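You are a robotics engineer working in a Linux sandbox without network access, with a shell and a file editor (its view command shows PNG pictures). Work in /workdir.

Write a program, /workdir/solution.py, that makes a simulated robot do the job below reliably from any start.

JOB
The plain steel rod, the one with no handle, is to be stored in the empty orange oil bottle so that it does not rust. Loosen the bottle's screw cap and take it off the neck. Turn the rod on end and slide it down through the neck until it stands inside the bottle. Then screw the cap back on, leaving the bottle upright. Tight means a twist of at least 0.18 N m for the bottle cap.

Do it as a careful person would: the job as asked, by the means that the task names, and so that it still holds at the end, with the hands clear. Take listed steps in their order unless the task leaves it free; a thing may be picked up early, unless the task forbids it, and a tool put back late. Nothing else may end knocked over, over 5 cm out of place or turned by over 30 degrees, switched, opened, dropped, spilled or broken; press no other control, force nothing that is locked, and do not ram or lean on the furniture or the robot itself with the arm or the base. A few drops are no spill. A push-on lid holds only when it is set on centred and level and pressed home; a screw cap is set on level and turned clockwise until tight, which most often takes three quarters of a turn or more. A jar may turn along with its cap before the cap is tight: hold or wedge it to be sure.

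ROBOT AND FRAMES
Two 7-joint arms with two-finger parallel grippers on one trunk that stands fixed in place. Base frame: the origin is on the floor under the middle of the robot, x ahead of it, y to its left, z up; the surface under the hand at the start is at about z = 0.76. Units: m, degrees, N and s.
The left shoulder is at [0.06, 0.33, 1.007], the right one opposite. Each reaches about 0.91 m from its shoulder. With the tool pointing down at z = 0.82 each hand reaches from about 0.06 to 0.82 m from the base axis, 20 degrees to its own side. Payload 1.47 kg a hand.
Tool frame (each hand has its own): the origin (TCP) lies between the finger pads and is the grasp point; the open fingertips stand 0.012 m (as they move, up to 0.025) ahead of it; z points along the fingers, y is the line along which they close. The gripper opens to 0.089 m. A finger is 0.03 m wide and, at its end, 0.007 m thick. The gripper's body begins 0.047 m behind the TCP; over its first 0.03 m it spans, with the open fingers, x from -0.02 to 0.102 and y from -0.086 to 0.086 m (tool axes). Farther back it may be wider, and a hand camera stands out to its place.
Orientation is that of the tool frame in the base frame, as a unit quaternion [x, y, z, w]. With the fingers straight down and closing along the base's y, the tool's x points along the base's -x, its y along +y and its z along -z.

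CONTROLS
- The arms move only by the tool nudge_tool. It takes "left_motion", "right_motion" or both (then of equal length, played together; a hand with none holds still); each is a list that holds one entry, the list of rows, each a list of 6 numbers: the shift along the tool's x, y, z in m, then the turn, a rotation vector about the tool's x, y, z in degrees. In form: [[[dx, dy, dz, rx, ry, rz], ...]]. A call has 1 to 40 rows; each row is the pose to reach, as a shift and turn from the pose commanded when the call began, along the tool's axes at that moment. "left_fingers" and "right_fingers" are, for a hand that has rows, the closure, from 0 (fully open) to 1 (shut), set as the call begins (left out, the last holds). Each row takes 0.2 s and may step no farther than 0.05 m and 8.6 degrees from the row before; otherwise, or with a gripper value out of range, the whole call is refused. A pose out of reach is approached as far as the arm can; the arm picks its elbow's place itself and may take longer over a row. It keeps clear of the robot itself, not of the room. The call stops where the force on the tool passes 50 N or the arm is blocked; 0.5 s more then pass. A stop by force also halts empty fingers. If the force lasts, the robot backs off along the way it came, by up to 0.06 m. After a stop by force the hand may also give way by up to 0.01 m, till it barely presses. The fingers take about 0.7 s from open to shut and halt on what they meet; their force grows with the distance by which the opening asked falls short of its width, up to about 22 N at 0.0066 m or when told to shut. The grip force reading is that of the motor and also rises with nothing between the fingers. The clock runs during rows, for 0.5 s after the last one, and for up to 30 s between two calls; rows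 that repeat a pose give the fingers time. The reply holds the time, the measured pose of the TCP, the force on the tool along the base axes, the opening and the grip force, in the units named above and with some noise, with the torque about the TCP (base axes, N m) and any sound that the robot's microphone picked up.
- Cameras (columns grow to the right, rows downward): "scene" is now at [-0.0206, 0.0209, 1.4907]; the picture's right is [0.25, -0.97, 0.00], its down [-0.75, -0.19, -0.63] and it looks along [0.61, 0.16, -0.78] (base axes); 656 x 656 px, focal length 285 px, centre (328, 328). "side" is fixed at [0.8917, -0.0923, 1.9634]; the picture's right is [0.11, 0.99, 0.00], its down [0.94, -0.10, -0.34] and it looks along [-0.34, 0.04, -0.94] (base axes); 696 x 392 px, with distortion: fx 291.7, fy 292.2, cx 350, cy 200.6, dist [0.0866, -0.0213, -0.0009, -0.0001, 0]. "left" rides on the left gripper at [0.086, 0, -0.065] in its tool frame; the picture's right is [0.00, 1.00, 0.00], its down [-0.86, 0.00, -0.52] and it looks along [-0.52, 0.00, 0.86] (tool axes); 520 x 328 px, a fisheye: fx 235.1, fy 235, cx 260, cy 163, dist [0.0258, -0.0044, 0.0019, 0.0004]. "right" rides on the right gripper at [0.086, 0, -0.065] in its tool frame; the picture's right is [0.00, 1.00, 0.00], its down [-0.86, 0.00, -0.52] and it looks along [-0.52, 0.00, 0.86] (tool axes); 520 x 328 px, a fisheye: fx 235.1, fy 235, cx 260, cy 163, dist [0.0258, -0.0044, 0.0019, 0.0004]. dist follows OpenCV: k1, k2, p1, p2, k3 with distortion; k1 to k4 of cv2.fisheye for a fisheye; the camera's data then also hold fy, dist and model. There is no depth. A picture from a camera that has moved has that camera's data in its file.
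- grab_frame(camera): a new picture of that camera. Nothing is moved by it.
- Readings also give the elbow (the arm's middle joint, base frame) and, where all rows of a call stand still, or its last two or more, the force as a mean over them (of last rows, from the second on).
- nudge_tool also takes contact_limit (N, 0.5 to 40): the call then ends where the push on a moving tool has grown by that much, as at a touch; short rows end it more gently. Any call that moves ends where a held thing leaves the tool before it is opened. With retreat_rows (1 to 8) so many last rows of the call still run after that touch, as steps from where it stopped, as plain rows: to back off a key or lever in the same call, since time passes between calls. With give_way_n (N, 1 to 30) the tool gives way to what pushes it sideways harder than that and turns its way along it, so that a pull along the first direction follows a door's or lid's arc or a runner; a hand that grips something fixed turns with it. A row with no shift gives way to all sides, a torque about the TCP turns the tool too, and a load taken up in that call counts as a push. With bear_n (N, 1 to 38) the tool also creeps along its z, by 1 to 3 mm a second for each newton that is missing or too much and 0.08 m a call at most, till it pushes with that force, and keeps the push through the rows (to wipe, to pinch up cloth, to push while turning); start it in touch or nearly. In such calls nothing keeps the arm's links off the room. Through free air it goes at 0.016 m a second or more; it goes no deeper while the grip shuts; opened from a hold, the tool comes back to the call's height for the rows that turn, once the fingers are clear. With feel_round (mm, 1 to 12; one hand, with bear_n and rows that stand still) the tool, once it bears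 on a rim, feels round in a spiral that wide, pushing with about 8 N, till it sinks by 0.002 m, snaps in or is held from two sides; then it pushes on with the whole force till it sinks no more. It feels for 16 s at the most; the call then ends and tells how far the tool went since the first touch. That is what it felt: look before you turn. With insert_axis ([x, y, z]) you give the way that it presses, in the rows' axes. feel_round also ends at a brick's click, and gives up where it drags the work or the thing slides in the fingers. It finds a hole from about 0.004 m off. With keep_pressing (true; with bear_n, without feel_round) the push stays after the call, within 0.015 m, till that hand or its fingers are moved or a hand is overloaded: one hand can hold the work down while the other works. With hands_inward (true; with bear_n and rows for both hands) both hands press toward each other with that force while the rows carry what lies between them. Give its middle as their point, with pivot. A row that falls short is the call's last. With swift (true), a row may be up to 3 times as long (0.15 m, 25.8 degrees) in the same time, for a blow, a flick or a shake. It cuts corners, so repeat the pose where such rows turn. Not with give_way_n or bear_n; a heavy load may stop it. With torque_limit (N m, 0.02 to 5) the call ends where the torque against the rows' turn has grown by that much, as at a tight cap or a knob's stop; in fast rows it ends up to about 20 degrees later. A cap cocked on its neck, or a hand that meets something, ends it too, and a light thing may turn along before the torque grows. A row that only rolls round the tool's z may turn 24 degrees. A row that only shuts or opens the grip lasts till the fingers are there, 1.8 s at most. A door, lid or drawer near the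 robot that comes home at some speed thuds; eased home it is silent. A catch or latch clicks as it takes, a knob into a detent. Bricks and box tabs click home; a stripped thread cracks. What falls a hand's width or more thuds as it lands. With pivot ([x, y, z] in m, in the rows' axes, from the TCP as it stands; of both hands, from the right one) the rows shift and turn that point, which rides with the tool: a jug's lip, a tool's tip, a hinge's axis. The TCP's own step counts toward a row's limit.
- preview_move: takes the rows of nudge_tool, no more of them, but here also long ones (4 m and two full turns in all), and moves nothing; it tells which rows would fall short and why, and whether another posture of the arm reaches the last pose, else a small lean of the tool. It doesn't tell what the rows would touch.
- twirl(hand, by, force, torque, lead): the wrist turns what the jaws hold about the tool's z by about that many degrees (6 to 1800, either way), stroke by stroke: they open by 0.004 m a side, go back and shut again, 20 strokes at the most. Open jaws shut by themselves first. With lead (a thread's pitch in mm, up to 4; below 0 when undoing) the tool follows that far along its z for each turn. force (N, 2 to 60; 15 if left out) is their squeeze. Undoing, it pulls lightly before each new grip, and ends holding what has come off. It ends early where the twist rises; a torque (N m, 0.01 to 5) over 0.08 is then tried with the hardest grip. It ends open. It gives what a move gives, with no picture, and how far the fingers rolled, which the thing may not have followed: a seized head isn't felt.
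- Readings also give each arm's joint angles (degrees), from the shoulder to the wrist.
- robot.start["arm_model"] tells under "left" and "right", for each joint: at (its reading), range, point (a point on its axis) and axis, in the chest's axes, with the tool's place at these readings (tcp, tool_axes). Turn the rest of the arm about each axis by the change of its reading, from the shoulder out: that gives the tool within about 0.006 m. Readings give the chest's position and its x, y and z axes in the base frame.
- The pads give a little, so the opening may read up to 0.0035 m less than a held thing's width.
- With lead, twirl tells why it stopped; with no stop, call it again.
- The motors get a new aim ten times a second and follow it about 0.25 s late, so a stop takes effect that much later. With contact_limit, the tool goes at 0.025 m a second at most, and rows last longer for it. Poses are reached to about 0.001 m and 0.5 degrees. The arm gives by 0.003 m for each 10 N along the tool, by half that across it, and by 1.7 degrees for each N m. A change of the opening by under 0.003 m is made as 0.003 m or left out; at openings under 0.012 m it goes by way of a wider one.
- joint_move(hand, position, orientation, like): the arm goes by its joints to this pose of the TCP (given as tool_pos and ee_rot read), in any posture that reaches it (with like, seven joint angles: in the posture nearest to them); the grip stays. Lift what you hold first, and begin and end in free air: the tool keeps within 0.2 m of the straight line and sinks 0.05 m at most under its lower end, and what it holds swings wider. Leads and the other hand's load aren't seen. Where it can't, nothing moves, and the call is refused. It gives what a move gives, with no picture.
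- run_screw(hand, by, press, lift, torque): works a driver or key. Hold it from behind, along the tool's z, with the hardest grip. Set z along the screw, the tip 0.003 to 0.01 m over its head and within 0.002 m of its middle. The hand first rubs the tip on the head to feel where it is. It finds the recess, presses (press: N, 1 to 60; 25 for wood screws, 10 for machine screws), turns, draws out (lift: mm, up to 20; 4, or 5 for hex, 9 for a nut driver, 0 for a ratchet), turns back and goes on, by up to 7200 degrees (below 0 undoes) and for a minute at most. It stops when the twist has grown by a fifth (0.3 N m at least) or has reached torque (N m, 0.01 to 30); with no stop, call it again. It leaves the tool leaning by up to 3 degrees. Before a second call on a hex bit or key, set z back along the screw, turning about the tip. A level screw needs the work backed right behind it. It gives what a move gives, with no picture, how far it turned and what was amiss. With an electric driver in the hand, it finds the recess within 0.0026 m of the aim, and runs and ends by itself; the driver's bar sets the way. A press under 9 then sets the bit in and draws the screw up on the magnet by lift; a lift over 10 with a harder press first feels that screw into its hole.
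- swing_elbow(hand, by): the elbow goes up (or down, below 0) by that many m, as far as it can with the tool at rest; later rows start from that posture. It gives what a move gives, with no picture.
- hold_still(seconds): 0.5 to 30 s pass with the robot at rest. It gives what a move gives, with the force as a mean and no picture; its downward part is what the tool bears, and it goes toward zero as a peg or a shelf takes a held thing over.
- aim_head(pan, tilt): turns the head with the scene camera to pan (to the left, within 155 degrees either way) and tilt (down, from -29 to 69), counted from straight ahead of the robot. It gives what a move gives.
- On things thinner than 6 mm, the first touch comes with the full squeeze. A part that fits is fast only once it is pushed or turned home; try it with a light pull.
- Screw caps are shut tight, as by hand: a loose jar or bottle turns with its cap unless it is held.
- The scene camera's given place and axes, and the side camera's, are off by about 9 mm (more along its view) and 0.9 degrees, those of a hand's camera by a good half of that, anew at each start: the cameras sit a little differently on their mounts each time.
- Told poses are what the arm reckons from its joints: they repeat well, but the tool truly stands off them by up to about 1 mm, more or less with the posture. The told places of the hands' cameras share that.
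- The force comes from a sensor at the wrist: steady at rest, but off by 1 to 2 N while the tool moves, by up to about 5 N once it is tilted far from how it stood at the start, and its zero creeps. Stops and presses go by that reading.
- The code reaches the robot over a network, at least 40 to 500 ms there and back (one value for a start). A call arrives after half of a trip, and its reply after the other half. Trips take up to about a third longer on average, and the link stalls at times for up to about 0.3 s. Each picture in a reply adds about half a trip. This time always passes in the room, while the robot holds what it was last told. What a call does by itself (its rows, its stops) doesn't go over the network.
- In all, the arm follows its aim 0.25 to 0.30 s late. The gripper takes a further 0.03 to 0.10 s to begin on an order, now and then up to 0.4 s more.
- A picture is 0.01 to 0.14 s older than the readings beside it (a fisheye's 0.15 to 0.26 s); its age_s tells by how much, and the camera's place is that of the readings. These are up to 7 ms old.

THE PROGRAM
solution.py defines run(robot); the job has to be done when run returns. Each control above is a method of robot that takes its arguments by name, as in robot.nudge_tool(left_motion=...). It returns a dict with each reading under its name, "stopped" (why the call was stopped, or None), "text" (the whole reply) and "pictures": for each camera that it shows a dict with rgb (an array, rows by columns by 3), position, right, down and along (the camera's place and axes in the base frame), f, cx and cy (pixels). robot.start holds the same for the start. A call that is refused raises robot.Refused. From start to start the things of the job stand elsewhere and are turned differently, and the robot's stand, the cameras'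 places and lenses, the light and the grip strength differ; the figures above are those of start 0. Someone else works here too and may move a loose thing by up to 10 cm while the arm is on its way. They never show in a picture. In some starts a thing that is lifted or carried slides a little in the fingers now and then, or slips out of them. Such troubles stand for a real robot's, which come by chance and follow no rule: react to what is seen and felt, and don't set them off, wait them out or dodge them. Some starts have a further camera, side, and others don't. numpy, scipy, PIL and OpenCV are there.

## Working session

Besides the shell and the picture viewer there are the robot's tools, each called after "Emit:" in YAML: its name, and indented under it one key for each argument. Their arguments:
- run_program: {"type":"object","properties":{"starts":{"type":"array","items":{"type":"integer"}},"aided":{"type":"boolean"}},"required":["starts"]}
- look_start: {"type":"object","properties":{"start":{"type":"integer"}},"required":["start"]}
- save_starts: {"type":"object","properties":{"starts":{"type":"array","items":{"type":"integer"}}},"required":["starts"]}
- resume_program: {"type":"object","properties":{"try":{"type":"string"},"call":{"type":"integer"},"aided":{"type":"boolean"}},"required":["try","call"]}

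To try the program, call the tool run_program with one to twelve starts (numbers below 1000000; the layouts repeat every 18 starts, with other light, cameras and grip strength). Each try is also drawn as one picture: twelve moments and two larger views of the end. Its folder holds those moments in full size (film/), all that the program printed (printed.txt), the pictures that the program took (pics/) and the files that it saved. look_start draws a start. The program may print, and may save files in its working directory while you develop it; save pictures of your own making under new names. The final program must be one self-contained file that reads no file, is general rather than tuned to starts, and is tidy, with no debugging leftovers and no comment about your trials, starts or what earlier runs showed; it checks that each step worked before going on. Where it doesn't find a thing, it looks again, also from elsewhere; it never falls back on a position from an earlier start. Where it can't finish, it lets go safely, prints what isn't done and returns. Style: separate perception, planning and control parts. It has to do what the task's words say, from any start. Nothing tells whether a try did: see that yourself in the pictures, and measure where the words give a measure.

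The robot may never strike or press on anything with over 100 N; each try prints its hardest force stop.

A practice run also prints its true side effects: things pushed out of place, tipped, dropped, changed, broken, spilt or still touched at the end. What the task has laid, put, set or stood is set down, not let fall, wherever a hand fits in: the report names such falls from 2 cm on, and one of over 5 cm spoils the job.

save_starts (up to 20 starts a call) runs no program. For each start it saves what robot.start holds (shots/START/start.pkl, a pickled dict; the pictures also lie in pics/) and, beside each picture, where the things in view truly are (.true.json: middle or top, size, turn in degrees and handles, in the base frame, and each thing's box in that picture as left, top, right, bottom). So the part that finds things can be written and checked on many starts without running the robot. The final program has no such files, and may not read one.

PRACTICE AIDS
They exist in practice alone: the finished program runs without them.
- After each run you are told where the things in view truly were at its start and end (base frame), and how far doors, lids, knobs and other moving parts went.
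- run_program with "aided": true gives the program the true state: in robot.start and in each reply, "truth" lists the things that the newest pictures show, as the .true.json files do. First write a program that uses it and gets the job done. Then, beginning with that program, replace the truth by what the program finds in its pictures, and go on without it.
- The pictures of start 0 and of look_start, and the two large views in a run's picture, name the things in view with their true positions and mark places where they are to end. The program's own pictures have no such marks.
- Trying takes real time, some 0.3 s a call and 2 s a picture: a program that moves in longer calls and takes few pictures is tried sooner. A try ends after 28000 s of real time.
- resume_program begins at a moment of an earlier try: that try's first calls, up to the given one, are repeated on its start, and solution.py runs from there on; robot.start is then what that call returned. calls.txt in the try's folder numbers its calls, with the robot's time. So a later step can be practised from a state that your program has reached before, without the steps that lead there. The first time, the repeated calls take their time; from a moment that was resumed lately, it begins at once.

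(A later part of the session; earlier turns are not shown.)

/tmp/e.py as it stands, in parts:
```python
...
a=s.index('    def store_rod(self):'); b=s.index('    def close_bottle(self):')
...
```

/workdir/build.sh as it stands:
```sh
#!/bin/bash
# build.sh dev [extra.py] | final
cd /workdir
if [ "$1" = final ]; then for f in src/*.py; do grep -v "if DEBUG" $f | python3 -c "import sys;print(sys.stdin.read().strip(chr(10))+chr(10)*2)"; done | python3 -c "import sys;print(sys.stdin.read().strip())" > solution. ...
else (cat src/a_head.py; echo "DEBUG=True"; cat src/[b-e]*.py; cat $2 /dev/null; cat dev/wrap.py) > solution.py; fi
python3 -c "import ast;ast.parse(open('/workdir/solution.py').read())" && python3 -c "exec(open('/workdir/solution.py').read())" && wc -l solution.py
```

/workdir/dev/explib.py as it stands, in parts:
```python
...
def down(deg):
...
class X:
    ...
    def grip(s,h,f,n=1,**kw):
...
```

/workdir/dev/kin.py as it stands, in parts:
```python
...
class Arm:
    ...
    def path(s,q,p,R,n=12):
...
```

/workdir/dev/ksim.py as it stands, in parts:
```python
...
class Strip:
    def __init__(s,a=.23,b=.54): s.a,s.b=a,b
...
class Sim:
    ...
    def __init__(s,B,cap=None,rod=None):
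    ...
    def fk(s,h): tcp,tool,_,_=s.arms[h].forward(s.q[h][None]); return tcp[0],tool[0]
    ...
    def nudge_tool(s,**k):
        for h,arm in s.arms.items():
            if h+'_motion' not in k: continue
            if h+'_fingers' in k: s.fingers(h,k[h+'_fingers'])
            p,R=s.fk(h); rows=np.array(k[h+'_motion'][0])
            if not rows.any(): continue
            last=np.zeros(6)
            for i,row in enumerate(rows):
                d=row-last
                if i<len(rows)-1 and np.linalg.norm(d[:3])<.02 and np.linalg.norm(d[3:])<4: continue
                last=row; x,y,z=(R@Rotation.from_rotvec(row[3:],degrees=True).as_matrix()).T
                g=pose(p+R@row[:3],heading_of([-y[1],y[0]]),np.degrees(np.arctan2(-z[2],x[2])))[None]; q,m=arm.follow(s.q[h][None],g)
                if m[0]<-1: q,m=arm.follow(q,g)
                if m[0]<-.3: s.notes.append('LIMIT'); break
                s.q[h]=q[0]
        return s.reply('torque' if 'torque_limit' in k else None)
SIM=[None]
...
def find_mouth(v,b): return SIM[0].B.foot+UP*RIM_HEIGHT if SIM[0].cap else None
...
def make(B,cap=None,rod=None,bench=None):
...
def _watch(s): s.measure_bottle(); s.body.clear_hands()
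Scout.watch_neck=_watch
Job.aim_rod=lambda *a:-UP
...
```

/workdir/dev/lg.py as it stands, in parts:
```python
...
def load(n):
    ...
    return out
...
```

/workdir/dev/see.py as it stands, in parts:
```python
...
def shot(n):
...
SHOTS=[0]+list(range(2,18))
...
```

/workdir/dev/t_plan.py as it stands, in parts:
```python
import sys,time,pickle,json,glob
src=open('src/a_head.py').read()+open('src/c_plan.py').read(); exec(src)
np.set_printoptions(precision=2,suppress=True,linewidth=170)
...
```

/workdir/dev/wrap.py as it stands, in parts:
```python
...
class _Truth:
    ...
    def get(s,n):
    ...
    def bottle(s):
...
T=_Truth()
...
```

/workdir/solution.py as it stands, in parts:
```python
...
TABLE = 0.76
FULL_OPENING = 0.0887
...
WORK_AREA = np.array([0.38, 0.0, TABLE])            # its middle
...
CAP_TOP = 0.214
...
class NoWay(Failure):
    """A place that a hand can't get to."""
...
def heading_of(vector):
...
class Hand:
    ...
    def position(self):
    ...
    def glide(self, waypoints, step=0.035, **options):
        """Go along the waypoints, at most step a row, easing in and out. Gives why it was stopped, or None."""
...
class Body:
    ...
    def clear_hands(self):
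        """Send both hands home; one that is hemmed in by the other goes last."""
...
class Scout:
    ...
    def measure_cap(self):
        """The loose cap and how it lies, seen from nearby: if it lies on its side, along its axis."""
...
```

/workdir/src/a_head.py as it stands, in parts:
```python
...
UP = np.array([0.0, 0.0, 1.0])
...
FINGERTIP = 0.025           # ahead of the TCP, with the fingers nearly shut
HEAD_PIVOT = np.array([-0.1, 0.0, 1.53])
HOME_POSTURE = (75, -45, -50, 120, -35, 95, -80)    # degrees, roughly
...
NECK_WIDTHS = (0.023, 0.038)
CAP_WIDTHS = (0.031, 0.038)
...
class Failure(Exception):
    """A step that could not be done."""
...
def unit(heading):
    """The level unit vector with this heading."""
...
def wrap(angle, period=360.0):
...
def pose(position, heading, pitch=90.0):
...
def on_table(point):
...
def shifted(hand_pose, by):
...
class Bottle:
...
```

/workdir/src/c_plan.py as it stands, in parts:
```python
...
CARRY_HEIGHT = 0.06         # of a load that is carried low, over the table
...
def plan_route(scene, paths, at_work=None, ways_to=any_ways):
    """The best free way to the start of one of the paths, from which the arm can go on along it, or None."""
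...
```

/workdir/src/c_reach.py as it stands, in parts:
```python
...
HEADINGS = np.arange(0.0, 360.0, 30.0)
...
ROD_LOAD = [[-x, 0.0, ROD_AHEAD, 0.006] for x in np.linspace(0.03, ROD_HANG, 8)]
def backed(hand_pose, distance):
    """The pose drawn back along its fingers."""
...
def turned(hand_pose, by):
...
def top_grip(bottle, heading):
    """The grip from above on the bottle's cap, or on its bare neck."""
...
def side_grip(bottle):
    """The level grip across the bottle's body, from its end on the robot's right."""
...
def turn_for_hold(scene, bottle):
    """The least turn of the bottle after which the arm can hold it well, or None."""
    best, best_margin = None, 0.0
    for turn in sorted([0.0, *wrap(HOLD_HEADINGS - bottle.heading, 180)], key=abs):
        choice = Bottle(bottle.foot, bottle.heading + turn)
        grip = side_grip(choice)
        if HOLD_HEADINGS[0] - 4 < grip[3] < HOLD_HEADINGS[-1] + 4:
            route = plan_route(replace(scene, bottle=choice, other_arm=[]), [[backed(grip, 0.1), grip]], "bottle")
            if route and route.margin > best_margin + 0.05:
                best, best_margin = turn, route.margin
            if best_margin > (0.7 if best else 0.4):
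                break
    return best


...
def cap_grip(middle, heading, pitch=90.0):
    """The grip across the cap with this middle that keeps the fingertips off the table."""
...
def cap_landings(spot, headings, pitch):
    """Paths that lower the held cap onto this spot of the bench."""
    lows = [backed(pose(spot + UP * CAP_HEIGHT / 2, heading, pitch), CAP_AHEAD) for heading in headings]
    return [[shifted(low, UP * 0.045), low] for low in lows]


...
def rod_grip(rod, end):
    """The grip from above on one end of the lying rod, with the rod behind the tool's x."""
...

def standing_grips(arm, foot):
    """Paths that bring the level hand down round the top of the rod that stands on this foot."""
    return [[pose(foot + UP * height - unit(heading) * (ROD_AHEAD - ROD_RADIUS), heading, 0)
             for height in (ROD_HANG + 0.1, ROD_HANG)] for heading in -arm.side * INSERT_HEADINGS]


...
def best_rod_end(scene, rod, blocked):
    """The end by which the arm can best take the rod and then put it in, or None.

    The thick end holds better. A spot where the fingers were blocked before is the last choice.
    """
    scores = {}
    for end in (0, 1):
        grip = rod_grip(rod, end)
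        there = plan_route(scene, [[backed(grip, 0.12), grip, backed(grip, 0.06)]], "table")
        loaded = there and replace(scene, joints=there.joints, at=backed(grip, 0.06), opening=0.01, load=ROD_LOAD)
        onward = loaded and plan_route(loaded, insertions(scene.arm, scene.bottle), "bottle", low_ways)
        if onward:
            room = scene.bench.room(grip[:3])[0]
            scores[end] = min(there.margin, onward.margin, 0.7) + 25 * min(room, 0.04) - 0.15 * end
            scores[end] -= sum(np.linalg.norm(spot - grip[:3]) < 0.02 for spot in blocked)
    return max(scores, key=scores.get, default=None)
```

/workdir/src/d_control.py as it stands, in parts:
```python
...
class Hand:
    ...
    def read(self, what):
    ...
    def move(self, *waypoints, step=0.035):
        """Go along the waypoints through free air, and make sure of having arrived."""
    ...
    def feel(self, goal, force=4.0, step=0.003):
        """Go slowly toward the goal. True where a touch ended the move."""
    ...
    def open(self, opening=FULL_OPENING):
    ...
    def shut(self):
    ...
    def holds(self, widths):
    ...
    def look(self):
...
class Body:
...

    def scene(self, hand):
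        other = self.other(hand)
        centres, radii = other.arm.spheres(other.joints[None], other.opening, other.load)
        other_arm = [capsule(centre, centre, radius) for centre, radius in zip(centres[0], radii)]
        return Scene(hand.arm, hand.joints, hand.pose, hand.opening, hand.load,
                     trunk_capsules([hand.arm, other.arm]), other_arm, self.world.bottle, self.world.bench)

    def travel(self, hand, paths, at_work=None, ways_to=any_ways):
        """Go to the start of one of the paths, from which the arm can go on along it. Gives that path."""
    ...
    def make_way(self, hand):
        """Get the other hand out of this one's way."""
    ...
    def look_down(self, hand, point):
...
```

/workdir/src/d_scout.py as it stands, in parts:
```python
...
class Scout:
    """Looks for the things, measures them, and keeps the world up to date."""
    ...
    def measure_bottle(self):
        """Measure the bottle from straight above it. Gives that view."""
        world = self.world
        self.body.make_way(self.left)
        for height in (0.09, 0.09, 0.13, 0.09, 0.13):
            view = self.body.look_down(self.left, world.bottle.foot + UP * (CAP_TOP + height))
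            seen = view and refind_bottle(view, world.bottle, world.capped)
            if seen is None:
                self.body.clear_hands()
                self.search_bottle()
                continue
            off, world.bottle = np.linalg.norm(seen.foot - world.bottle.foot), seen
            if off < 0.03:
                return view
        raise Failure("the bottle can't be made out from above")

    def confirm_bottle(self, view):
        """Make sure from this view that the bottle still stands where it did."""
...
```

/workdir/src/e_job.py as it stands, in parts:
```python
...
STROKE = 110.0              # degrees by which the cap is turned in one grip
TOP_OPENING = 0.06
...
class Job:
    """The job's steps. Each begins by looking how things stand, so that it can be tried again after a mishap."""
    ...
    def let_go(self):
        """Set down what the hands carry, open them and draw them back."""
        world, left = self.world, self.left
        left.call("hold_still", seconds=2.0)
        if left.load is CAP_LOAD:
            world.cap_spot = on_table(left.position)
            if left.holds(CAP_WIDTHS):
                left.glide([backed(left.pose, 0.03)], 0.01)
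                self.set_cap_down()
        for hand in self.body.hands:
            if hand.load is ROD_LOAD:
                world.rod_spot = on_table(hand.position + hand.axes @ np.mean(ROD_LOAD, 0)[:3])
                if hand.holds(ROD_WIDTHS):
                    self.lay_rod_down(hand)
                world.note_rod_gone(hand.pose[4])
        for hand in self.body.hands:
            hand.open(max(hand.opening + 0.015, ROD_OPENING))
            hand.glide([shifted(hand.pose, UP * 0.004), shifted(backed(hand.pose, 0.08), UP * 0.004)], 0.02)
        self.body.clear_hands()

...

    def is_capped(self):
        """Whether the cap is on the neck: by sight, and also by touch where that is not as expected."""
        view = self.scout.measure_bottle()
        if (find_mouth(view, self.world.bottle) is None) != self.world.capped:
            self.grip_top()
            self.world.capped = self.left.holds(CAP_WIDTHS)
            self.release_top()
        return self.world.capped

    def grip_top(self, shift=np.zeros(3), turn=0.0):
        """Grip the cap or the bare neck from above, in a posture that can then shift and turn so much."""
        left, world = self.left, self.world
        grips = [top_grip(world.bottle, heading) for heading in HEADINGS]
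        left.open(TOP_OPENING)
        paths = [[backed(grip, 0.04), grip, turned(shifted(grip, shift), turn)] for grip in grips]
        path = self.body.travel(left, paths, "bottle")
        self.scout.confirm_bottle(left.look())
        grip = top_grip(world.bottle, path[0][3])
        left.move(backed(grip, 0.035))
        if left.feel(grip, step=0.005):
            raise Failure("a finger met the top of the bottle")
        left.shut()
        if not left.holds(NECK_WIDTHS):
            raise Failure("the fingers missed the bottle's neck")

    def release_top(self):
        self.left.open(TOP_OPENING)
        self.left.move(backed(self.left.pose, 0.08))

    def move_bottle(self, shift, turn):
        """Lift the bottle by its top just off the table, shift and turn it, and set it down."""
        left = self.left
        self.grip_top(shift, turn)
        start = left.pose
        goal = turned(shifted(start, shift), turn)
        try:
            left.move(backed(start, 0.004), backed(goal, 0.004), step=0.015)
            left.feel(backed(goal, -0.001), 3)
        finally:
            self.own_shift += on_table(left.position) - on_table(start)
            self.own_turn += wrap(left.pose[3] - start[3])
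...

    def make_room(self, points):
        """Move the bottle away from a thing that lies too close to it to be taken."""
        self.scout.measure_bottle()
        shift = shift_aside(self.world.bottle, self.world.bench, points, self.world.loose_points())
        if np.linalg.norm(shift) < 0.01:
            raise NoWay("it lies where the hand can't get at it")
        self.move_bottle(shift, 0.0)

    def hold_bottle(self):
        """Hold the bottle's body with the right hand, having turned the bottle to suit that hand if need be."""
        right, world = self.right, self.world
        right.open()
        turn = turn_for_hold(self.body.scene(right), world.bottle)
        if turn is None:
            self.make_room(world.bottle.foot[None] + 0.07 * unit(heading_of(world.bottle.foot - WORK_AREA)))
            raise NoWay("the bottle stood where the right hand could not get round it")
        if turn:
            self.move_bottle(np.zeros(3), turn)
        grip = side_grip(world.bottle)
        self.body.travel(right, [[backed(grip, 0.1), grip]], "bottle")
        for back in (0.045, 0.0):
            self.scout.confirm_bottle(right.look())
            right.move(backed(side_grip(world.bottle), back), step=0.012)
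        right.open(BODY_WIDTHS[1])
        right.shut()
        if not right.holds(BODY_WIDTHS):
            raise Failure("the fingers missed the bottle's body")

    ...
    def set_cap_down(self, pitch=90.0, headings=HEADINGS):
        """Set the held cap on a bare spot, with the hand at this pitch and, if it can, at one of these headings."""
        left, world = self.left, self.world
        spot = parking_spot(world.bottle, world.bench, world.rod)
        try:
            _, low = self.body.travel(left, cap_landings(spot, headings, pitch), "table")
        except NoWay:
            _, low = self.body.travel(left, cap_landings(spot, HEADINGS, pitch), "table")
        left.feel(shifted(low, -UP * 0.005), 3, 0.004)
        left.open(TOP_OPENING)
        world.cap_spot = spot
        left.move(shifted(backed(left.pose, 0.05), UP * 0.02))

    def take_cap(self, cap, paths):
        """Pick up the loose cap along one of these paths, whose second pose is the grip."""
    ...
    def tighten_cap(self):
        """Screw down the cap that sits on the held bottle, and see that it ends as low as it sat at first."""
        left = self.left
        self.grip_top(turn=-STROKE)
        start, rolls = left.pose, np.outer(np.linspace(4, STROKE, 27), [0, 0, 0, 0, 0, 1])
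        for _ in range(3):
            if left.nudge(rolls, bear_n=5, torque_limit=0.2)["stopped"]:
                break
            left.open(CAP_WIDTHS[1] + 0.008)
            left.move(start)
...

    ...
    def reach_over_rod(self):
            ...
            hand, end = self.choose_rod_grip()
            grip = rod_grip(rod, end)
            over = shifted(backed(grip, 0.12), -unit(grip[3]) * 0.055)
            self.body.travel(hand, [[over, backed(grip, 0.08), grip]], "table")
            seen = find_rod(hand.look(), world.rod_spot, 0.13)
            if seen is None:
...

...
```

```bash
cd /workdir; cat /tmp/bash_jobs.1000/b00355d3fe23/stdout | tail; wc -l v/k_*.txt; for k in cap rod bot; do echo == $k; grep "FAILED\||\|LIMIT" v/k_$k.txt | cut -c1-250; done
```

```text
The above exception was the direct cause of the following exception:

Traceback (most recent call last):
  File "/workdir/dev/ksim.py", line 116, in <module>
    for l in Pool(os.cpu_count()).imap(f,seeds): print(l[:330],flush=True)
             ~~~~~~~~~~~~~~~~~~~~~~~~~^^^^^^^^^
AttributeError: 'Sim' object has no attribute 'grab_frame'
   10 v/k_bot.txt
  200 v/k_cap.txt
  120 v/k_rod.txt
  330 total
== cap
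25 FAILED B [ 0.31 -0.15] 88 cap [ 0.35 -0.35] -3:  | close: it lies where the hand can't get at it.| close: it lies where the hand can't get at it.| close: it lies where the hand can't get at it. 42s
39 ok B [0.38 0.08] 83 cap [0.33 0.2 ] -1.0: pick, LIMIT, side 30, pick, pick, seated  10s
92 FAILED B [ 0.39 -0.12] 96 cap [ 0.34 -0.3 ] 13:  | close: it lies where the hand can't get at it.| close: it lies where the hand can't get at it.| close: it lies where the hand can't get at it. 41s
137 ok B [ 0.44 -0.03] 101 cap [0.38 0.08] 1.0: pick, LIMIT, LIMIT, LIMIT, LIMIT, LIMIT, LIMIT, pick, seated | close: the left hand did not get where it was sent (out of reach).While letting go: the left hand did not get where it was sent (out of rea
152 ok B [ 0.32 -0.04] 78 cap [0.4  0.06] -32: shift [-0.01 -0.06], pick, LIMIT, pick, seated, shift [0.01 0.06] | close: the left hand did not get where it was sent (out of reach). 19s
== rod
9 ok B [ 0.45 -0.03] 111 rod [0.48 0.04] 331: shift [-0.07 -0.08], rod right, pick, seated, shift [0.07 0.08] | rod: the left hand has no free way.| rod: the rod lay where it could not be taken. 16s
28 ok B [0.44 0.22] 121 rod [0.39 0.19] 119: shift [0.   0.12], rod right, shift [ 0.  -0.1], pick, seated, shift [-0.   -0.02] | rod: the rod lay where it could not be taken. 25s
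42 ok B [0.43 0.03] 127 rod [0.49 0.03] 283: shift [-0.1  -0.04], rod right, pick, seated, shift [0.1  0.04] | rod: the rod lay where it could not be taken. 11s
54 FAILED B [0.32 0.07] 80 rod [ 0.37 -0.01] 46:  | rod: the right hand has no free way.| rod: the right hand has no free way.| rod: the right hand has no free way.| rod: the right hand has no free way. 8s
77 ok B [0.43 0.08] 90 rod [0.35 0.08] 273: shift [ 0.02 -0.01], rod right, pick, seated, shift [-0.02  0.01] | rod: the rod lay where it could not be taken. 12s
93 ok B [0.47 0.08] 103 rod [0.27 0.21] 159: shift [-0.01 -0.05], rod left, pick, seated, shift [0.01 0.05] | rod: the rod lay where it could not be taken. 10s
101 FAILED B [0.46 0.  ] 122 rod [0.48 0.07] 131:  | rod: the left hand has no free way.| rod: the left hand has no free way.| rod: the left hand has no free way.| rod: the left hand has no free way. 13s
112 FAILED B [0.3 0.2] 123 rod [0.38 0.21] 94:  | rod: the left hand has no free way.| rod: the left hand has no free way.| rod: the left hand has no free way.| rod: the left hand has no free way. 19s
== bot
```

```bash
cd /workdir && grep -h " twirl " runs/0[23]*/log.txt | grep "rolled: -" | sed "s/.*rolled: \(-[0-9]*\).*strokes: \([0-9]*\)', 'stopped: \(.\{12\}\).*\] [a-z ]* \[\([^]]*\)\] \[[^]]*\] \[[^]]*\]$/\1 \2 \3 \4/" | sort -k2,2n | awk '{print}' | cut -c1-90 | tail -25
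```

```text
-350 3 it has come    0.3894   0.084    0.989  109.9505  89.8781
-350 3 it has come    0.3898   0.028    0.9904 110.204   89.8776
-360 3 it has come    0.4413   0.1272   0.989  119.9986  89.9008
-360 3 it has come    0.4424   0.1276   0.9889 119.8993  90.0574
-380 3 it has come    0.2789   0.1426   0.9899 170.2441  90.124 
-380 3 it has come    0.2793   0.1419   0.9883 170.0159  90.3425
-380 3 it has come    0.2794   0.1428   0.9899 170.13    90.1142
-380 3 it has come    0.4407   0.2646   0.9901 140.0142  90.    
-380 3 it has come    0.4409   0.2673   0.9899 140.2298  90.0688
-380 3 it has come    0.4432   0.2647   0.9885 140.3763  89.8534
-408 3 it has come     0.3071    0.2088    0.9904 -161.8107   90.4528
-420 3 it has come    0.3686   0.1108   0.9911 119.7429  89.9584
-420 3 it has come    0.3709   0.1107   0.9901 119.7428  90.2557
-420 3 it has come    0.4733  -0.0335   0.9908 144.6155  90.0743
-420 3 it has come    0.4735  -0.0318   0.9898 144.2531  89.9648
-420 3 it has come    0.4737  -0.0324   0.9923 150.093   90.2215
-430 3 it has come    0.3868  -0.1459   0.9901 127.0239  90.154 
-430 3 it has come    0.3881  -0.1458   0.9895 126.6137  90.2049
-430 3 it has come    0.3884  -0.146    0.9908 126.7677  90.1536
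-430 3 it has come    0.3886  -0.1457   0.9909 126.6136  90.1024
-450 3 it has come   0.2834 -0.048   0.9895 89.676  89.7571
-450 3 it has come   0.2847 -0.0495  0.9917 90.1621 89.9188
-230 5 the arm has     0.3056    0.2102    0.9845 -158.5704   90.1551
-761 5 it has come   0.3182  0.2218  0.9949  9.7555 90.0752
-763 5 it has come   0.3178  0.2228  0.9929 11.9316 90.3843
```

```bash
cd /workdir; cat > dev/ktrace.py <<'E'
import sys; sys.path.insert(0,'/workdir/dev')
import ksim, traceback
from ksim import *
def init(s,*a):
    Exception.__init__(s,*a); sys.stderr.write('   %s: %s\n'%('>'.join(f.name for f in traceback.extract_stack()[3:-1]),a[0]))
    if 'did not get' in a[0]: sys.stderr.write('      %s %s\n'%(np.degrees(SIM[0].q[a[0].split()[1]]).round(),SIM[0].fk(a[0].split()[1])[0].round(3)))
Failure.__init__=init
for k in eval(sys.argv[2]): print(getattr(ksim,sys.argv[1])(k)[:150],flush=True)
E
export OMP_NUM_THREADS=1 OPENBLAS_NUM_THREADS=1; (python3 dev/ktrace.py rod_case 54,101,112,9 2>&1 | uniq) & (python3 dev/ktrace.py cap_case 137,152 2>&1 | uniq > v/t.txt; python3 dev/ktrace.py bottle_case 10, 2>&1 | uniq | head -8 >> v/t.txt); wait; cat v/t.txt; cat v/k_bot.txt
```

```text
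   store_rod>take_rod>reach_round_lying_rod>approach_rod>reach_over_rod>travel: the right hand has no free way
54 FAILED B [0.32 0.07] 80 rod [ 0.37 -0.01] 46:  | rod: the right hand has no free way.| rod: the right hand has no free way.| rod: the right hand ha
   store_rod>take_rod>reach_round_lying_rod>approach_rod>reach_over_rod>travel: the left hand has no free way
101 FAILED B [0.46 0.  ] 122 rod [0.48 0.07] 131:  | rod: the left hand has no free way.| rod: the left hand has no free way.| rod: the left hand has 
   store_rod>take_rod>reach_round_lying_rod>approach_rod>reach_over_rod>travel: the left hand has no free way
112 FAILED B [0.3 0.2] 123 rod [0.38 0.21] 94:  | rod: the left hand has no free way.| rod: the left hand has no free way.| rod: the left hand has no 
   store_rod>take_rod>reach_round_lying_rod>approach_rod>reach_over_rod>travel: the left hand has no free way
   store_rod>take_rod>reach_round_lying_rod>approach_rod>reach_over_rod>choose_rod_grip: the rod lay where it could not be taken
9 ok B [ 0.45 -0.03] 111 rod [0.48 0.04] 331: shift [-0.07 -0.08], rod right, pick, seated, shift [0.07 0.08] | rod: the left hand has no free way.| r
137 ok B [ 0.44 -0.03] 101 cap [0.38 0.08] 1.0: pick, pick, seated  8s
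   close_bottle>ready_cap>measure_cap>look_from>travel: the left hand has no free way
   close_bottle>ready_cap>take_cap>travel: the left hand has no free way
   close_bottle>ready_cap>set_cap_down>move: the left hand did not get where it was sent (out of reach)
      [ 108.   23.  -74.  164.  141.   59. -151.] [0.363 0.091 0.774]
152 ok B [ 0.32 -0.04] 78 cap [0.4  0.06] -32: shift [-0.01 -0.06], pick, LIMIT, pick, seated, shift [0.01 0.06] | close: the left hand did not get wh
   open_bottle>is_capped>measure_bottle>look_down>look_from>travel: the left hand has no free way
Traceback (most recent call last):
  File "/workdir/dev/ktrace.py", line 8, in <module>
    for k in eval(sys.argv[2]): print(getattr(ksim,sys.argv[1])(k)[:150],flush=True)
                                      ~~~~~~~~~~~~~~~~~~~~~~~~~^^^
  File "/workdir/dev/ksim.py", line 111, in bottle_case
    with contextlib.redirect_stdout(buf): ok=persevere(sim,job,'open',job.open_bottle,3) and persevere(sim,job,'close',job.close_bottle,3) and persevere(sim,job,'back',job.put_bottle_back,2)
                                             ~~~~~~~~~^^^^^^^^^^^^^^^^^^^^^^^^^^^^^^^^^^
0 ok B [ 0.44 -0.08] 7: pick, pick, seated  11s
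1 ok B [0.4  0.34] 26: pick, pick, seated  10s
2 ok B [ 0.33 -0.06] 147: pick, pick, seated  6s
3 ok B [ 0.28 -0.1 ] 144: pick, pick, seated  8s
4 ok B [0.53 0.07] 176: pick, pick, seated  8s
5 ok B [0.49 0.25] 93: pick, pick, seated  5s
6 ok B [ 0.41 -0.04] 66: pick, pick, seated  9s
7 ok B [0.44 0.31] 140: pick, pick, seated  10s
8 ok B [0.35 0.36] 57: pick, pick, seated  10s
9 ok B [ 0.51 -0.07] 109: pick, pick, seated  4s
```

```bash
cd /workdir && python3 - <<'E'
import sys; sys.path.insert(0,'dev'); from sub import sub
sub('c_reach.py','''def standing_grips(arm, foot):''','''def rod_approach(grip):
    """The path from where the hand's camera sees the rod's end best, down to this grip and up to carrying height."""
    over = shifted(backed(grip, 0.12), -unit(grip[3]) * 0.055)
    return [over, backed(grip, 0.08), grip, backed(grip, CARRY_HEIGHT)]


def standing_grips(arm, foot):''')
sub('c_reach.py','''        there = plan_route(scene, [[backed(grip, 0.12), grip, backed(grip, 0.06)]], "table")
        loaded = there and replace(scene, joints=there.joints, at=backed(grip, 0.06), opening=0.01, load=ROD_LOAD)
''','''        path = rod_approach(grip)
        there = plan_route(scene, [path], "table")
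        loaded = there and replace(scene, joints=there.joints, at=path[-1], opening=0.01, load=ROD_LOAD)
''')
sub('e_job.py','''            grip = rod_grip(rod, end)
            over = shifted(backed(grip, 0.12), -unit(grip[3]) * 0.055)
            self.body.travel(hand, [[over, backed(grip, 0.08), grip]], "table")
''','''            self.body.travel(hand, [rod_approach(rod_grip(rod, end))], "table")
''')
sub('c_reach.py','''    """Paths that lower the held cap onto this spot of the bench."""''','''    """Paths that lower the held cap onto this spot of the bench, and draw the hand back from it."""''')
sub('c_reach.py','''    return [[shifted(low, UP * 0.045), low] for low in lows]''','''    return [[shifted(low, UP * 0.045), low, shifted(backed(low, 0.05), UP * 0.025)] for low in lows]''')
sub('e_job.py','''            _, low = self.body.travel(left, cap_landings(spot, headings''','''            _, low, away = self.body.travel(left, cap_landings(spot, headings''')
sub('e_job.py','''            _, low = self.body.travel(left, cap_landings(spot, HEADINGS''','''            _, low, away = self.body.travel(left, cap_landings(spot, HEADINGS''')
sub('e_job.py','''        left.move(shifted(backed(left.pose, 0.05), UP * 0.02))
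''','''        left.move(away)
''')
s=open('dev/ksim.py').read()
s=s.replace("Scout.watch_neck=_watch","Scout.watch_neck=_watch; Scout.search_bottle=lambda s:None")
open('dev/ksim.py','w').write(s)
E
grep -h -A3 "set_cap_down$" runs/02[39]_*/log.txt runs/031_*/log.txt | grep "feel left" | awk '{print $5,$6,$7,$8,$9,$10,$11}' | sort | uniq -c | sort -k1,1n | awk '{$1="";print}' | tr '\n' ';' | cut -c1-2000
python3 - <<'E'
import sys; sys.path.insert(0,'dev')
from lg import *
for r in ('29_216','31_1008'):
    L=load(r)
    for i,e in enumerate(L):
        if e['call']=='twirl': print(r,i,L[i-1]['left_joint angles'],'->',e['left_joint angles'],e['stopped'])
E
grep -l "rolled: -76" runs/0[23]*/log.txt
```

```text
 short by [ 0.1 0.1 15.4] [-0.5; short by [ 0.1 0.2 13.9] [2.; short by [ 0.2 -0.3 16.7] [-1.1; short by [ 0.2 -0.3 3.9] [-0.1; short by [ 0.3 -0.2 12.4] [1.2; short by [ 0.3 -0.5 5.6] [-0.2; short by [ 0.4 -0.1 5.6] [-0.3; short by [ 0.7 -0. 5.9] [-0.2; short by [ 0.7 -0.2 5.8] [0.2; short by [-0. 0.2 12.3] [-0.8 0.4; short by [-0.1 -0. 5.4] [ 0.4; short by [-0.1 -0. 6.1] [-0.2 -0.4; short by [-0.1 -0.7 6.1] [-0.1 0.3; short by [-0.2 -0. 4.9] [-0.1 -0.4; short by [-0.3 -0.3 5.8] [-0.4 0.3; short by [-0.3 0.2 12.2] [1.3 0.8; short by [-0.4 -0.2 15.6] [1.6 1.; short by [-0.4 -0.2 5.1] [-0.3 -0.5; short by [-0.4 0.4 16.1] [-0.7 -0.1; short by [-0.5 -0.5 4.8] [0.6 0.4; short by [-0.5 -0.6 12. ] [-0.1; short by [-0.6 -0.4 5.5] [-0.3 0.9; short by [0.2 0.3 5.3] [ 0.5; short by [0.3 0.6 4. ] [0.; short by [0.3 0.9 5.2] [0. 0.3; short by [0.5 0.1 4.3] [ 0.2; short by [0.5 0.3 9.3] [-0.7 0.5; short by [0.5 0.5 3.1] [-0.1 0.4; short by [0.6 0.2 5.1] [0.1 0.1;
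29_216 87 [46.3, -41.9, -16.3, 148.5, -11.5, 73.0, 7.5] -> [-52.2, -76.9, 47.4, 143.6, 46.9, 102.0, 175.7] the arm has no room for the strokes
29_216 124 [44.9, -41.6, -15.1, 148.6, -10.5, 72.4, 6.9] -> [-51.5, -75.8, 47.3, 143.0, 46.4, 101.2, 173.8] it has come off its thread and is still held
29_216 300 [25.5, -40.0, 0.8, 148.9, 0.4, 71.3, 109.0] -> [28.0, -40.0, -1.4, 148.9, -1.1, 71.2, 95.3] the twist at the wrist rose to the torque asked for
31_1008 88 [47.3, -42.0, -17.0, 148.5, -12.0, 72.9, 7.9] -> [-52.9, -77.0, 46.8, 142.7, 47.0, 102.7, 172.3] it has come off its thread and is still held
31_1008 381 [51.4, -43.5, -20.9, 148.8, -14.8, 73.1, -27.1] -> [54.5, -44.3, -23.4, 148.6, -16.6, 73.7, -41.4] the twist at the wrist rose to the torque asked for
runs/022_start117/log.txt
runs/029_start225/log.txt
```

```bash
cd /workdir && sed -i 's/shifted(backed(low, 0.05), UP \* 0.025)/shifted(backed(low, 0.05), UP * 0.03)/' src/c_reach.py; export OMP_NUM_THREADS=1 OPENBLAS_NUM_THREADS=1; python3 dev/ksim.py rod_case 54,101,112,9 | cut -c1-250; python3 dev/ksim.py cap_case 152,39,137 | cut -c1-250; timeout 480 python3 dev/ksim.py bottle_case "range(10,90)" > v/k_bot.txt; wc -l v/k_bot.txt; grep "FAILED\||\|LIMIT" v/k_bot.txt | cut -c1-200
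```

```text
54 ok B [0.32 0.07] 80 rod [ 0.37 -0.01] 46: shift [-0.02  0.1 ], rod right, shift [-0.   -0.08], pick, seated, shift [ 0.02 -0.02] | rod: the rod lay where it could not be taken. 27s
101 ok B [0.46 0.  ] 122 rod [0.48 0.07] 131: shift [-0.09 -0.04], rod left, pick, seated, shift [0.09 0.04] | rod: the rod lay where it could not be taken. 11s
112 ok B [0.3 0.2] 123 rod [0.38 0.21] 94: shift [-0.03 -0.12], rod left, pick, seated, shift [0.03 0.12] | rod: the rod lay where it could not be taken. 15s
9 ok B [ 0.45 -0.03] 111 rod [0.48 0.04] 331: shift [-0.07 -0.08], rod right, pick, seated, shift [0.07 0.08] | rod: the rod lay where it could not be taken. 12s
152 ok B [ 0.32 -0.04] 78 cap [0.4  0.06] -32: shift [-0.01 -0.06], pick, pick, seated, shift [0.01 0.06]  18s
39 ok B [0.38 0.08] 83 cap [0.33 0.2 ] -1.0: pick, side 30, pick, pick, seated  12s
137 ok B [ 0.44 -0.03] 101 cap [0.38 0.08] 1.0: pick, pick, seated  11s
62 v/k_bot.txt
10 FAILED B [ 0.54 -0.12] 149:  | open: the bottle can't be made out from above.| open: the bottle can't be made out from above.| open: the bottle can't be made out from above. 71s
17 FAILED B [ 0.5  -0.15] 100:  | open: the bottle can't be made out from above.| open: the bottle can't be made out from above.| open: the bottle can't be made out from above. 71s
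31 FAILED B [ 0.52 -0.21] 121:  | open: the bottle can't be made out from above.| open: the bottle can't be made out from above.| open: the bottle can't be made out from above. 66s
43 FAILED B [ 0.45 -0.22] 4:  | open: the bottle can't be made out from above.| open: the bottle can't be made out from above.| open: the bottle can't be made out from above. 73s
46 FAILED B [ 0.52 -0.2 ] 49:  | open: the bottle can't be made out from above.| open: the bottle can't be made out from above.| open: the bottle can't be made out from above. 69s
56 FAILED B [ 0.47 -0.24] 177:  | open: the bottle can't be made out from above.| open: the bottle can't be made out from above.| open: the bottle can't be made out from above. 68s
```

```bash
cd /workdir && python3 - <<'E'
import sys; sys.path.insert(0,'dev')
from see import *
for n in SHOTS:
    t=shot(n)['truth']; b=np.array(t['oil bottle']['centre'][:2]); r=t['steel rod']['centre'][:2]; g=t.get('green battery'); 
    off=np.array(g['centre'][:2])-[.58,-.099] if g else np.array([np.nan]*2)
    print(n,b.round(2),'dist L %.2f'%np.linalg.norm(b-[.06,.33]),'rod',np.round(r,2),'stand off',off.round(2),'bench frame',(b-off).round(2),(r-off).round(2))
E
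awk '/ ok /{gsub(/[\[\]]/," "); d=sqrt(($4-.06)^2+($5-.33)^2); if(d>.58) print $4,$5,d}' v/k_bot.txt
```

```text
0 [0.31 0.21] dist L 0.28 rod [ 0.39 -0.06] stand off [0. 0.] bench frame [0.31 0.21] [ 0.39 -0.06]
2 [0.39 0.08] dist L 0.41 rod [ 0.29 -0.06] stand off [-0.05 -0.05] bench frame [0.44 0.13] [ 0.34 -0.01]
3 [0.44 0.13] dist L 0.43 rod [ 0.32 -0.1 ] stand off [0.   0.05] bench frame [0.44 0.08] [ 0.32 -0.15]
4 [ 0.35 -0.05] dist L 0.48 rod [ 0.42 -0.27] stand off [nan nan] bench frame [nan nan] [nan nan]
5 [0.44 0.26] dist L 0.39 rod [ 0.34 -0.29] stand off [nan nan] bench frame [nan nan] [nan nan]
6 [ 0.47 -0.03] dist L 0.55 rod [ 0.39 -0.26] stand off [0.05 0.05] bench frame [ 0.42 -0.08] [ 0.34 -0.31]
7 [ 0.39 -0.15] dist L 0.58 rod [ 0.28 -0.08] stand off [ 0.   -0.05] bench frame [ 0.39 -0.1 ] [ 0.28 -0.03]
8 [ 0.28 -0.05] dist L 0.44 rod [ 0.4  -0.38] stand off [-0.05 -0.05] bench frame [0.33 0.  ] [ 0.45 -0.33]
9 [0.32 0.22] dist L 0.28 rod [ 0.41 -0.06] stand off [0. 0.] bench frame [0.32 0.22] [ 0.41 -0.06]
10 [0.33 0.14] dist L 0.33 rod [ 0.48 -0.06] stand off [nan nan] bench frame [nan nan] [nan nan]
11 [0.33 0.06] dist L 0.38 rod [ 0.33 -0.16] stand off [nan nan] bench frame [nan nan] [nan nan]
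12 [0.32 0.05] dist L 0.38 rod [ 0.37 -0.26] stand off [ 0.   -0.05] bench frame [0.32 0.1 ] [ 0.37 -0.21]
13 [0.28 0.14] dist L 0.29 rod [ 0.29 -0.2 ] stand off [-0.05  0.  ] bench frame [0.33 0.14] [ 0.34 -0.2 ]
14 [0.39 0.16] dist L 0.37 rod [ 0.35 -0.24] stand off [-0.05 -0.05] bench frame [0.44 0.21] [ 0.4  -0.19]
15 [0.39 0.03] dist L 0.45 rod [ 0.44 -0.19] stand off [ 0.05 -0.05] bench frame [0.34 0.08] [ 0.39 -0.14]
16 [0.37 0.11] dist L 0.38 rod [ 0.35 -0.16] stand off [-0.05 -0.05] bench frame [0.42 0.16] [ 0.4  -0.11]
17 [0.33 0.2 ] dist L 0.30 rod [ 0.4  -0.21] stand off [0. 0.] bench frame [0.33 0.2 ] [ 0.4  -0.21]
0.3 -0.25 0.627694
0.53 -0.06 0.610737
0.35 -0.23 0.630635
0.37 -0.17 0.588303
```

```bash
cd /workdir && export OMP_NUM_THREADS=1 OPENBLAS_NUM_THREADS=1; python3 - <<'E'
import sys; sys.path.insert(0,'dev')
from ksim import *
for d in (.6,.62,.64,.65,.66,.67,.68,.69):
    B=Bottle(on_table(np.array([.06,.33,0])+d*unit(-48.)),100.); sim,job=make(B); out=[]
    for z in (.981,1.021,1.041,1.064):
        r=plan_route(job.body.scene(job.left),[[pose([*B.foot[:2],1.02] if z<1 else [*B.foot[:2],z],h),pose([*B.foot[:2],z],h)] for h in (260.,)],'bottle'); out.append(round(float(r.margin),2) if r else None)
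    print(d,B.foot[:2].round(2),out)
E
```

```text
0.6 [ 0.46 -0.12] [1.13, 1.16, 1.29, 1.13]
0.62 [ 0.47 -0.13] [1.12, 1.15, 1.06, 0.87]
0.64 [ 0.49 -0.15] [0.91, 0.9, 0.7, 0.36]
0.65 [ 0.49 -0.15] [0.71, 0.7, 0.43, None]
0.66 [ 0.5  -0.16] [0.42, 0.4, None, None]
0.67 [ 0.51 -0.17] [None, None, None, None]
0.68 [ 0.52 -0.18] [None, None, None, None]
0.69 [ 0.52 -0.18] [None, None, None, None]
```

```bash
cd /workdir && python3 - <<'E'
import sys; sys.path.insert(0,'dev'); from sub import sub
sub('a_head.py','''HEAD_PIVOT =''','''TOP_REACH = 0.625           # of a hand from its shoulder, pointing down over the bottle
HEAD_PIVOT =''')
sub('d_control.py','''    def scene(self, hand):''','''    def top_hand(self, shift=0.0):
        """The hand for the bottle's top, where it stands and after this shift: the left, if that reaches it."""
        offset = self.world.bottle.foot - on_table(self.left.arm.shoulder)
        return self.left if np.linalg.norm([offset, offset + shift], axis=1).max() < TOP_REACH else self.right

    def scene(self, hand):''')
sub('d_scout.py','''        self.body.make_way(self.left)
        for height in (0.09, 0.09, 0.13, 0.09, 0.13):
            view = self.body.look_down(self.left, world''','''        for height in (0.09, 0.09, 0.13, 0.09, 0.13):
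            hand = self.body.top_hand()
            self.body.make_way(hand)
            view = self.body.look_down(hand, world''')
s=open('src/e_job.py').read(); a=s.index('    def is_capped'); b=s.index('    def make_room')
sub('e_job.py',s[a:b],'''    def is_capped(self):
        """Whether the cap is on the neck: by sight, and also by touch where that is not as expected."""
        view = self.scout.measure_bottle()
        if (find_mouth(view, self.world.bottle) is None) != self.world.capped:
            hand = self.body.top_hand()
            self.grip_top(hand)
            self.world.capped = hand.holds(CAP_WIDTHS)
            self.release_top(hand)
        return self.world.capped

    def grip_top(self, hand, shift=np.zeros(3), turn=0.0):
        """Grip the cap or the bare neck from above, in a posture that can then shift and turn so much."""
        world = self.world
        grips = [top_grip(world.bottle, heading) for heading in HEADINGS]
        hand.open(TOP_OPENING)
        paths = [[backed(grip, 0.04), grip, turned(shifted(grip, shift), turn)] for grip in grips]
        path = self.body.travel(hand, paths, "bottle")
        self.scout.confirm_bottle(hand.look())
        grip = top_grip(world.bottle, path[0][3])
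        hand.move(backed(grip, 0.035))
        if hand.feel(grip, step=0.005):
            raise Failure("a finger met the top of the bottle")
        hand.shut()
        if not hand.holds(NECK_WIDTHS):
            raise Failure("the fingers missed the bottle's neck")

    @staticmethod
    def release_top(hand):
        hand.open(TOP_OPENING)
        hand.move(backed(hand.pose, 0.08))

    def move_bottle(self, shift, turn):
        """Lift the bottle by its top just off the table, shift and turn it, and set it down."""
        hand = self.body.top_hand(shift)
        self.body.make_way(hand)
        self.grip_top(hand, shift, turn)
        start = hand.pose
        goal = turned(shifted(start, shift), turn)
        try:
            hand.move(backed(start, 0.004), backed(goal, 0.004), step=0.015)
            hand.feel(backed(goal, -0.001), 3)
        finally:
            self.own_shift += on_table(hand.position) - on_table(start)
            self.own_turn += wrap(hand.pose[3] - start[3])
        self.world.bottle = Bottle(self.world.bottle.foot + shift, self.world.bottle.heading + turn)
        self.release_top(hand)
        self.scout.measure_bottle()

''')
sub('e_job.py','''        if turn is None:
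''','''        if turn is None or self.body.top_hand() is right:
''')
sub('e_job.py','the bottle stood where the right hand could not get round it','the bottle stood where not both hands could get at it')
s=open('src/e_job.py').read()
s=s.replace('self.grip_top()','self.grip_top(left)').replace('self.release_top()','self.release_top(left)').replace('self.grip_top(turn=-STROKE)','self.grip_top(left, turn=-STROKE)')
open('src/e_job.py','w').write(s)
E
grep -n "grip_top\|release_top" src/e_job.py
export OMP_NUM_THREADS=1 OPENBLAS_NUM_THREADS=1; python3 dev/ksim.py bottle_case 10,17,31,43,46,56,0,1 | cut -c1-300
```

```text
95:            self.grip_top(hand)
97:            self.release_top(hand)
100:    def grip_top(self, hand, shift=np.zeros(3), turn=0.0):
117:    def release_top(hand):
125:        self.grip_top(hand, shift, turn)
135:        self.release_top(hand)
175:        self.grip_top(left)
253:                self.release_top(left)
260:        self.grip_top(left, turn=-STROKE)
269:        self.release_top(left)
10 ok B [ 0.54 -0.12] 149: shift [-0.09  0.05], pick, pick, seated, shift [ 0.09 -0.05] | open: the bottle stood where not both hands could get at it. 12s
17 ok B [ 0.5  -0.15] 100: shift [-0.07  0.09], pick, pick, seated, shift [ 0.07 -0.09] | open: the bottle stood where not both hands could get at it. 10s
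31 ok B [ 0.52 -0.21] 121: shift [-0.05  0.09], LIMIT, pick, pick, seated, shift [ 0.05 -0.09] | open: the bottle stood where not both hands could get at it. 11s
43 ok B [ 0.45 -0.22] 4: shift [-0.01  0.08], LIMIT, pick, pick, seated, shift [ 0.01 -0.08] | open: the bottle stood where not both hands could get at it. 10s
46 ok B [ 0.52 -0.2 ] 49: shift [-0.05  0.07], LIMIT, pick, pick, seated, shift [ 0.05 -0.07] | open: the bottle stood where not both hands could get at it. 10s
56 ok B [ 0.47 -0.24] 177: shift [-0.02  0.09], LIMIT, pick, pick, seated, shift [ 0.02 -0.09] | open: the bottle stood where not both hands could get at it. 10s
0 ok B [ 0.44 -0.08] 7: pick, pick, seated  10s
1 ok B [0.4  0.34] 26: pick, pick, seated  9s
```

```bash
cd /workdir && export OMP_NUM_THREADS=1 OPENBLAS_NUM_THREADS=1; sed -i "s/if m\[0\]<-.3: s.notes.append('LIMIT'); break/if m[0]<-.3: s.notes.append('LIMIT %s %s %s %s'%(h,[f.name for f in __import__('traceback').extract_stack()][-7:-4],g[0].round(3),np.degrees(q[0]).round())); break/" dev/ksim.py; python3 dev/ksim.py bottle_case 31,43 | cut -c1-330
```

```text
31 ok B [ 0.52 -0.21] 121: shift [-0.05  0.09], LIMIT left ['bottle_case', 'persevere', 'let_go'] [   0.471   -0.118    1.131 -100.      90.   ] [ 58.  45. -38.  26.  29. 113. -60.], pick, pick, seated, shift [ 0.05 -0.09] | open: the bottle stood where not both hands could get at it. 11s
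43 ok B [ 0.45 -0.22] 4: shift [-0.01  0.08], LIMIT left ['bottle_case', 'persevere', 'let_go'] [   0.436   -0.143    1.148 -100.      90.   ] [ 72.  31. -21.  35.  12. 102. -64.], pick, pick, seated, shift [ 0.01 -0.08] | open: the bottle stood where not both hands could get at it. 10s
```

```bash
cd /workdir && python3 - <<'E'
import sys; sys.path.insert(0,'dev'); from sub import sub
s=open('src/e_job.py').read(); a=s.index('    def hold_bottle'); b=s.index('        grip = side_grip(world.bottle)\n')
sub('e_job.py',s[a:b],'''    def place_bottle(self):
        """Turn the bottle, and draw it toward the middle if need be, so that both hands can get at it."""
        world = self.world
        for _ in range(3):
            turn = turn_for_hold(self.body.scene(self.right), world.bottle)
            if turn is not None and self.body.top_hand() is self.left:
                if turn:
                    self.move_bottle(np.zeros(3), turn)
                return
            self.make_room(world.bottle.foot[None] + 0.07 * unit(heading_of(world.bottle.foot - WORK_AREA)))
        raise NoWay("the bottle stands where not both hands can get at it")

    def hold_bottle(self):
        """Hold the bottle's body with the right hand."""
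        right, world = self.right, self.world
        self.place_bottle()
        right.open()
''')
sub('c_reach.py','''            route = plan_route(replace(scene, bottle=choice, other_arm=[]), [[backed(grip, 0.1), grip]], "bottle")
''','''            alone = replace(scene, bottle=choice, opening=FULL_OPENING, other_arm=[])
            route = plan_route(alone, [[backed(grip, 0.1), grip]], "bottle")
''')
sub('e_job.py','''            hand.glide([shifted(hand.pose, UP * 0.004), shifted(backed(hand.pose, 0.08), UP * 0.004)], 0.02)
''','''            if hand.position[2] < TABLE + CAP_TOP + 0.07:
                hand.glide([shifted(hand.pose, UP * 0.004), shifted(backed(hand.pose, 0.08), UP * 0.004)], 0.02)
''')
E
export OMP_NUM_THREADS=1 OPENBLAS_NUM_THREADS=1; python3 dev/ksim.py bottle_case 10,17,31,43,46,56,0,1 | cut -c1-300
cat > dev/x_odd2.py <<'E'

# forced states: 234 -> cap left on its side pointing at the robot, 235.. see below
_open=Job.open_bottle; _store=Job.store_rod; _S={}
def _op(job):
    y=job.world.bottle.foot[1]
    if not _S:
        _S['y']=y
        if y<-.1:
            job.move_bottle(on_table([.45,-.22])-job.world.bottle.foot,0.); job.own_shift[:]=0; job.body.clear_hands()
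    _open(job)
def _tip(job,headings,first):
    cap=job.scout.measure_cap()
    job.take_cap(cap,[[backed(cap_grip(cap.middle,h,112),k) for k in(.05,0)] for h in first(cap)]); job.set_cap_down(30,headings)
def _st(job):
    _store(job)
    if 'c' not in _S:
        _S['c']=1; y=_S['y']; job.body.clear_hands()
        if y>.15: _tip(job,np.array([20.]),lambda c:HEADINGS)
        elif y>0:
            _tip(job,np.array([20.]),lambda c:HEADINGS); _tip(job,HEADINGS,lambda c:[heading_of(c.top)+180])
        print('TEST',T.get('bottle cap'))
Job.open_bottle=_op; Job.store_rod=_st
E
./build.sh dev dev/x_odd2.py
```

```text
10 ok B [ 0.54 -0.12] 149: shift [-0.09  0.05], pick, pick, seated, shift [ 0.09 -0.05]  14s
17 ok B [ 0.5  -0.15] 100: shift [-0.07  0.09], pick, pick, seated, shift [ 0.07 -0.09]  10s
31 ok B [ 0.52 -0.21] 121: shift [-0.05  0.09], pick, pick, seated, shift [ 0.05 -0.09]  11s
43 ok B [ 0.45 -0.22] 4: shift [-0.01  0.08], pick, pick, seated, shift [ 0.01 -0.08]  10s
46 ok B [ 0.52 -0.2 ] 49: shift [-0.05  0.07], pick, pick, seated, shift [ 0.05 -0.07]  11s
56 ok B [ 0.47 -0.24] 177: shift [-0.02  0.09], pick, pick, seated, shift [ 0.02 -0.09]  10s
0 ok B [ 0.44 -0.08] 7: pick, pick, seated  11s
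1 ok B [0.4  0.34] 26: pick, pick, seated  10s
2012 solution.py
```

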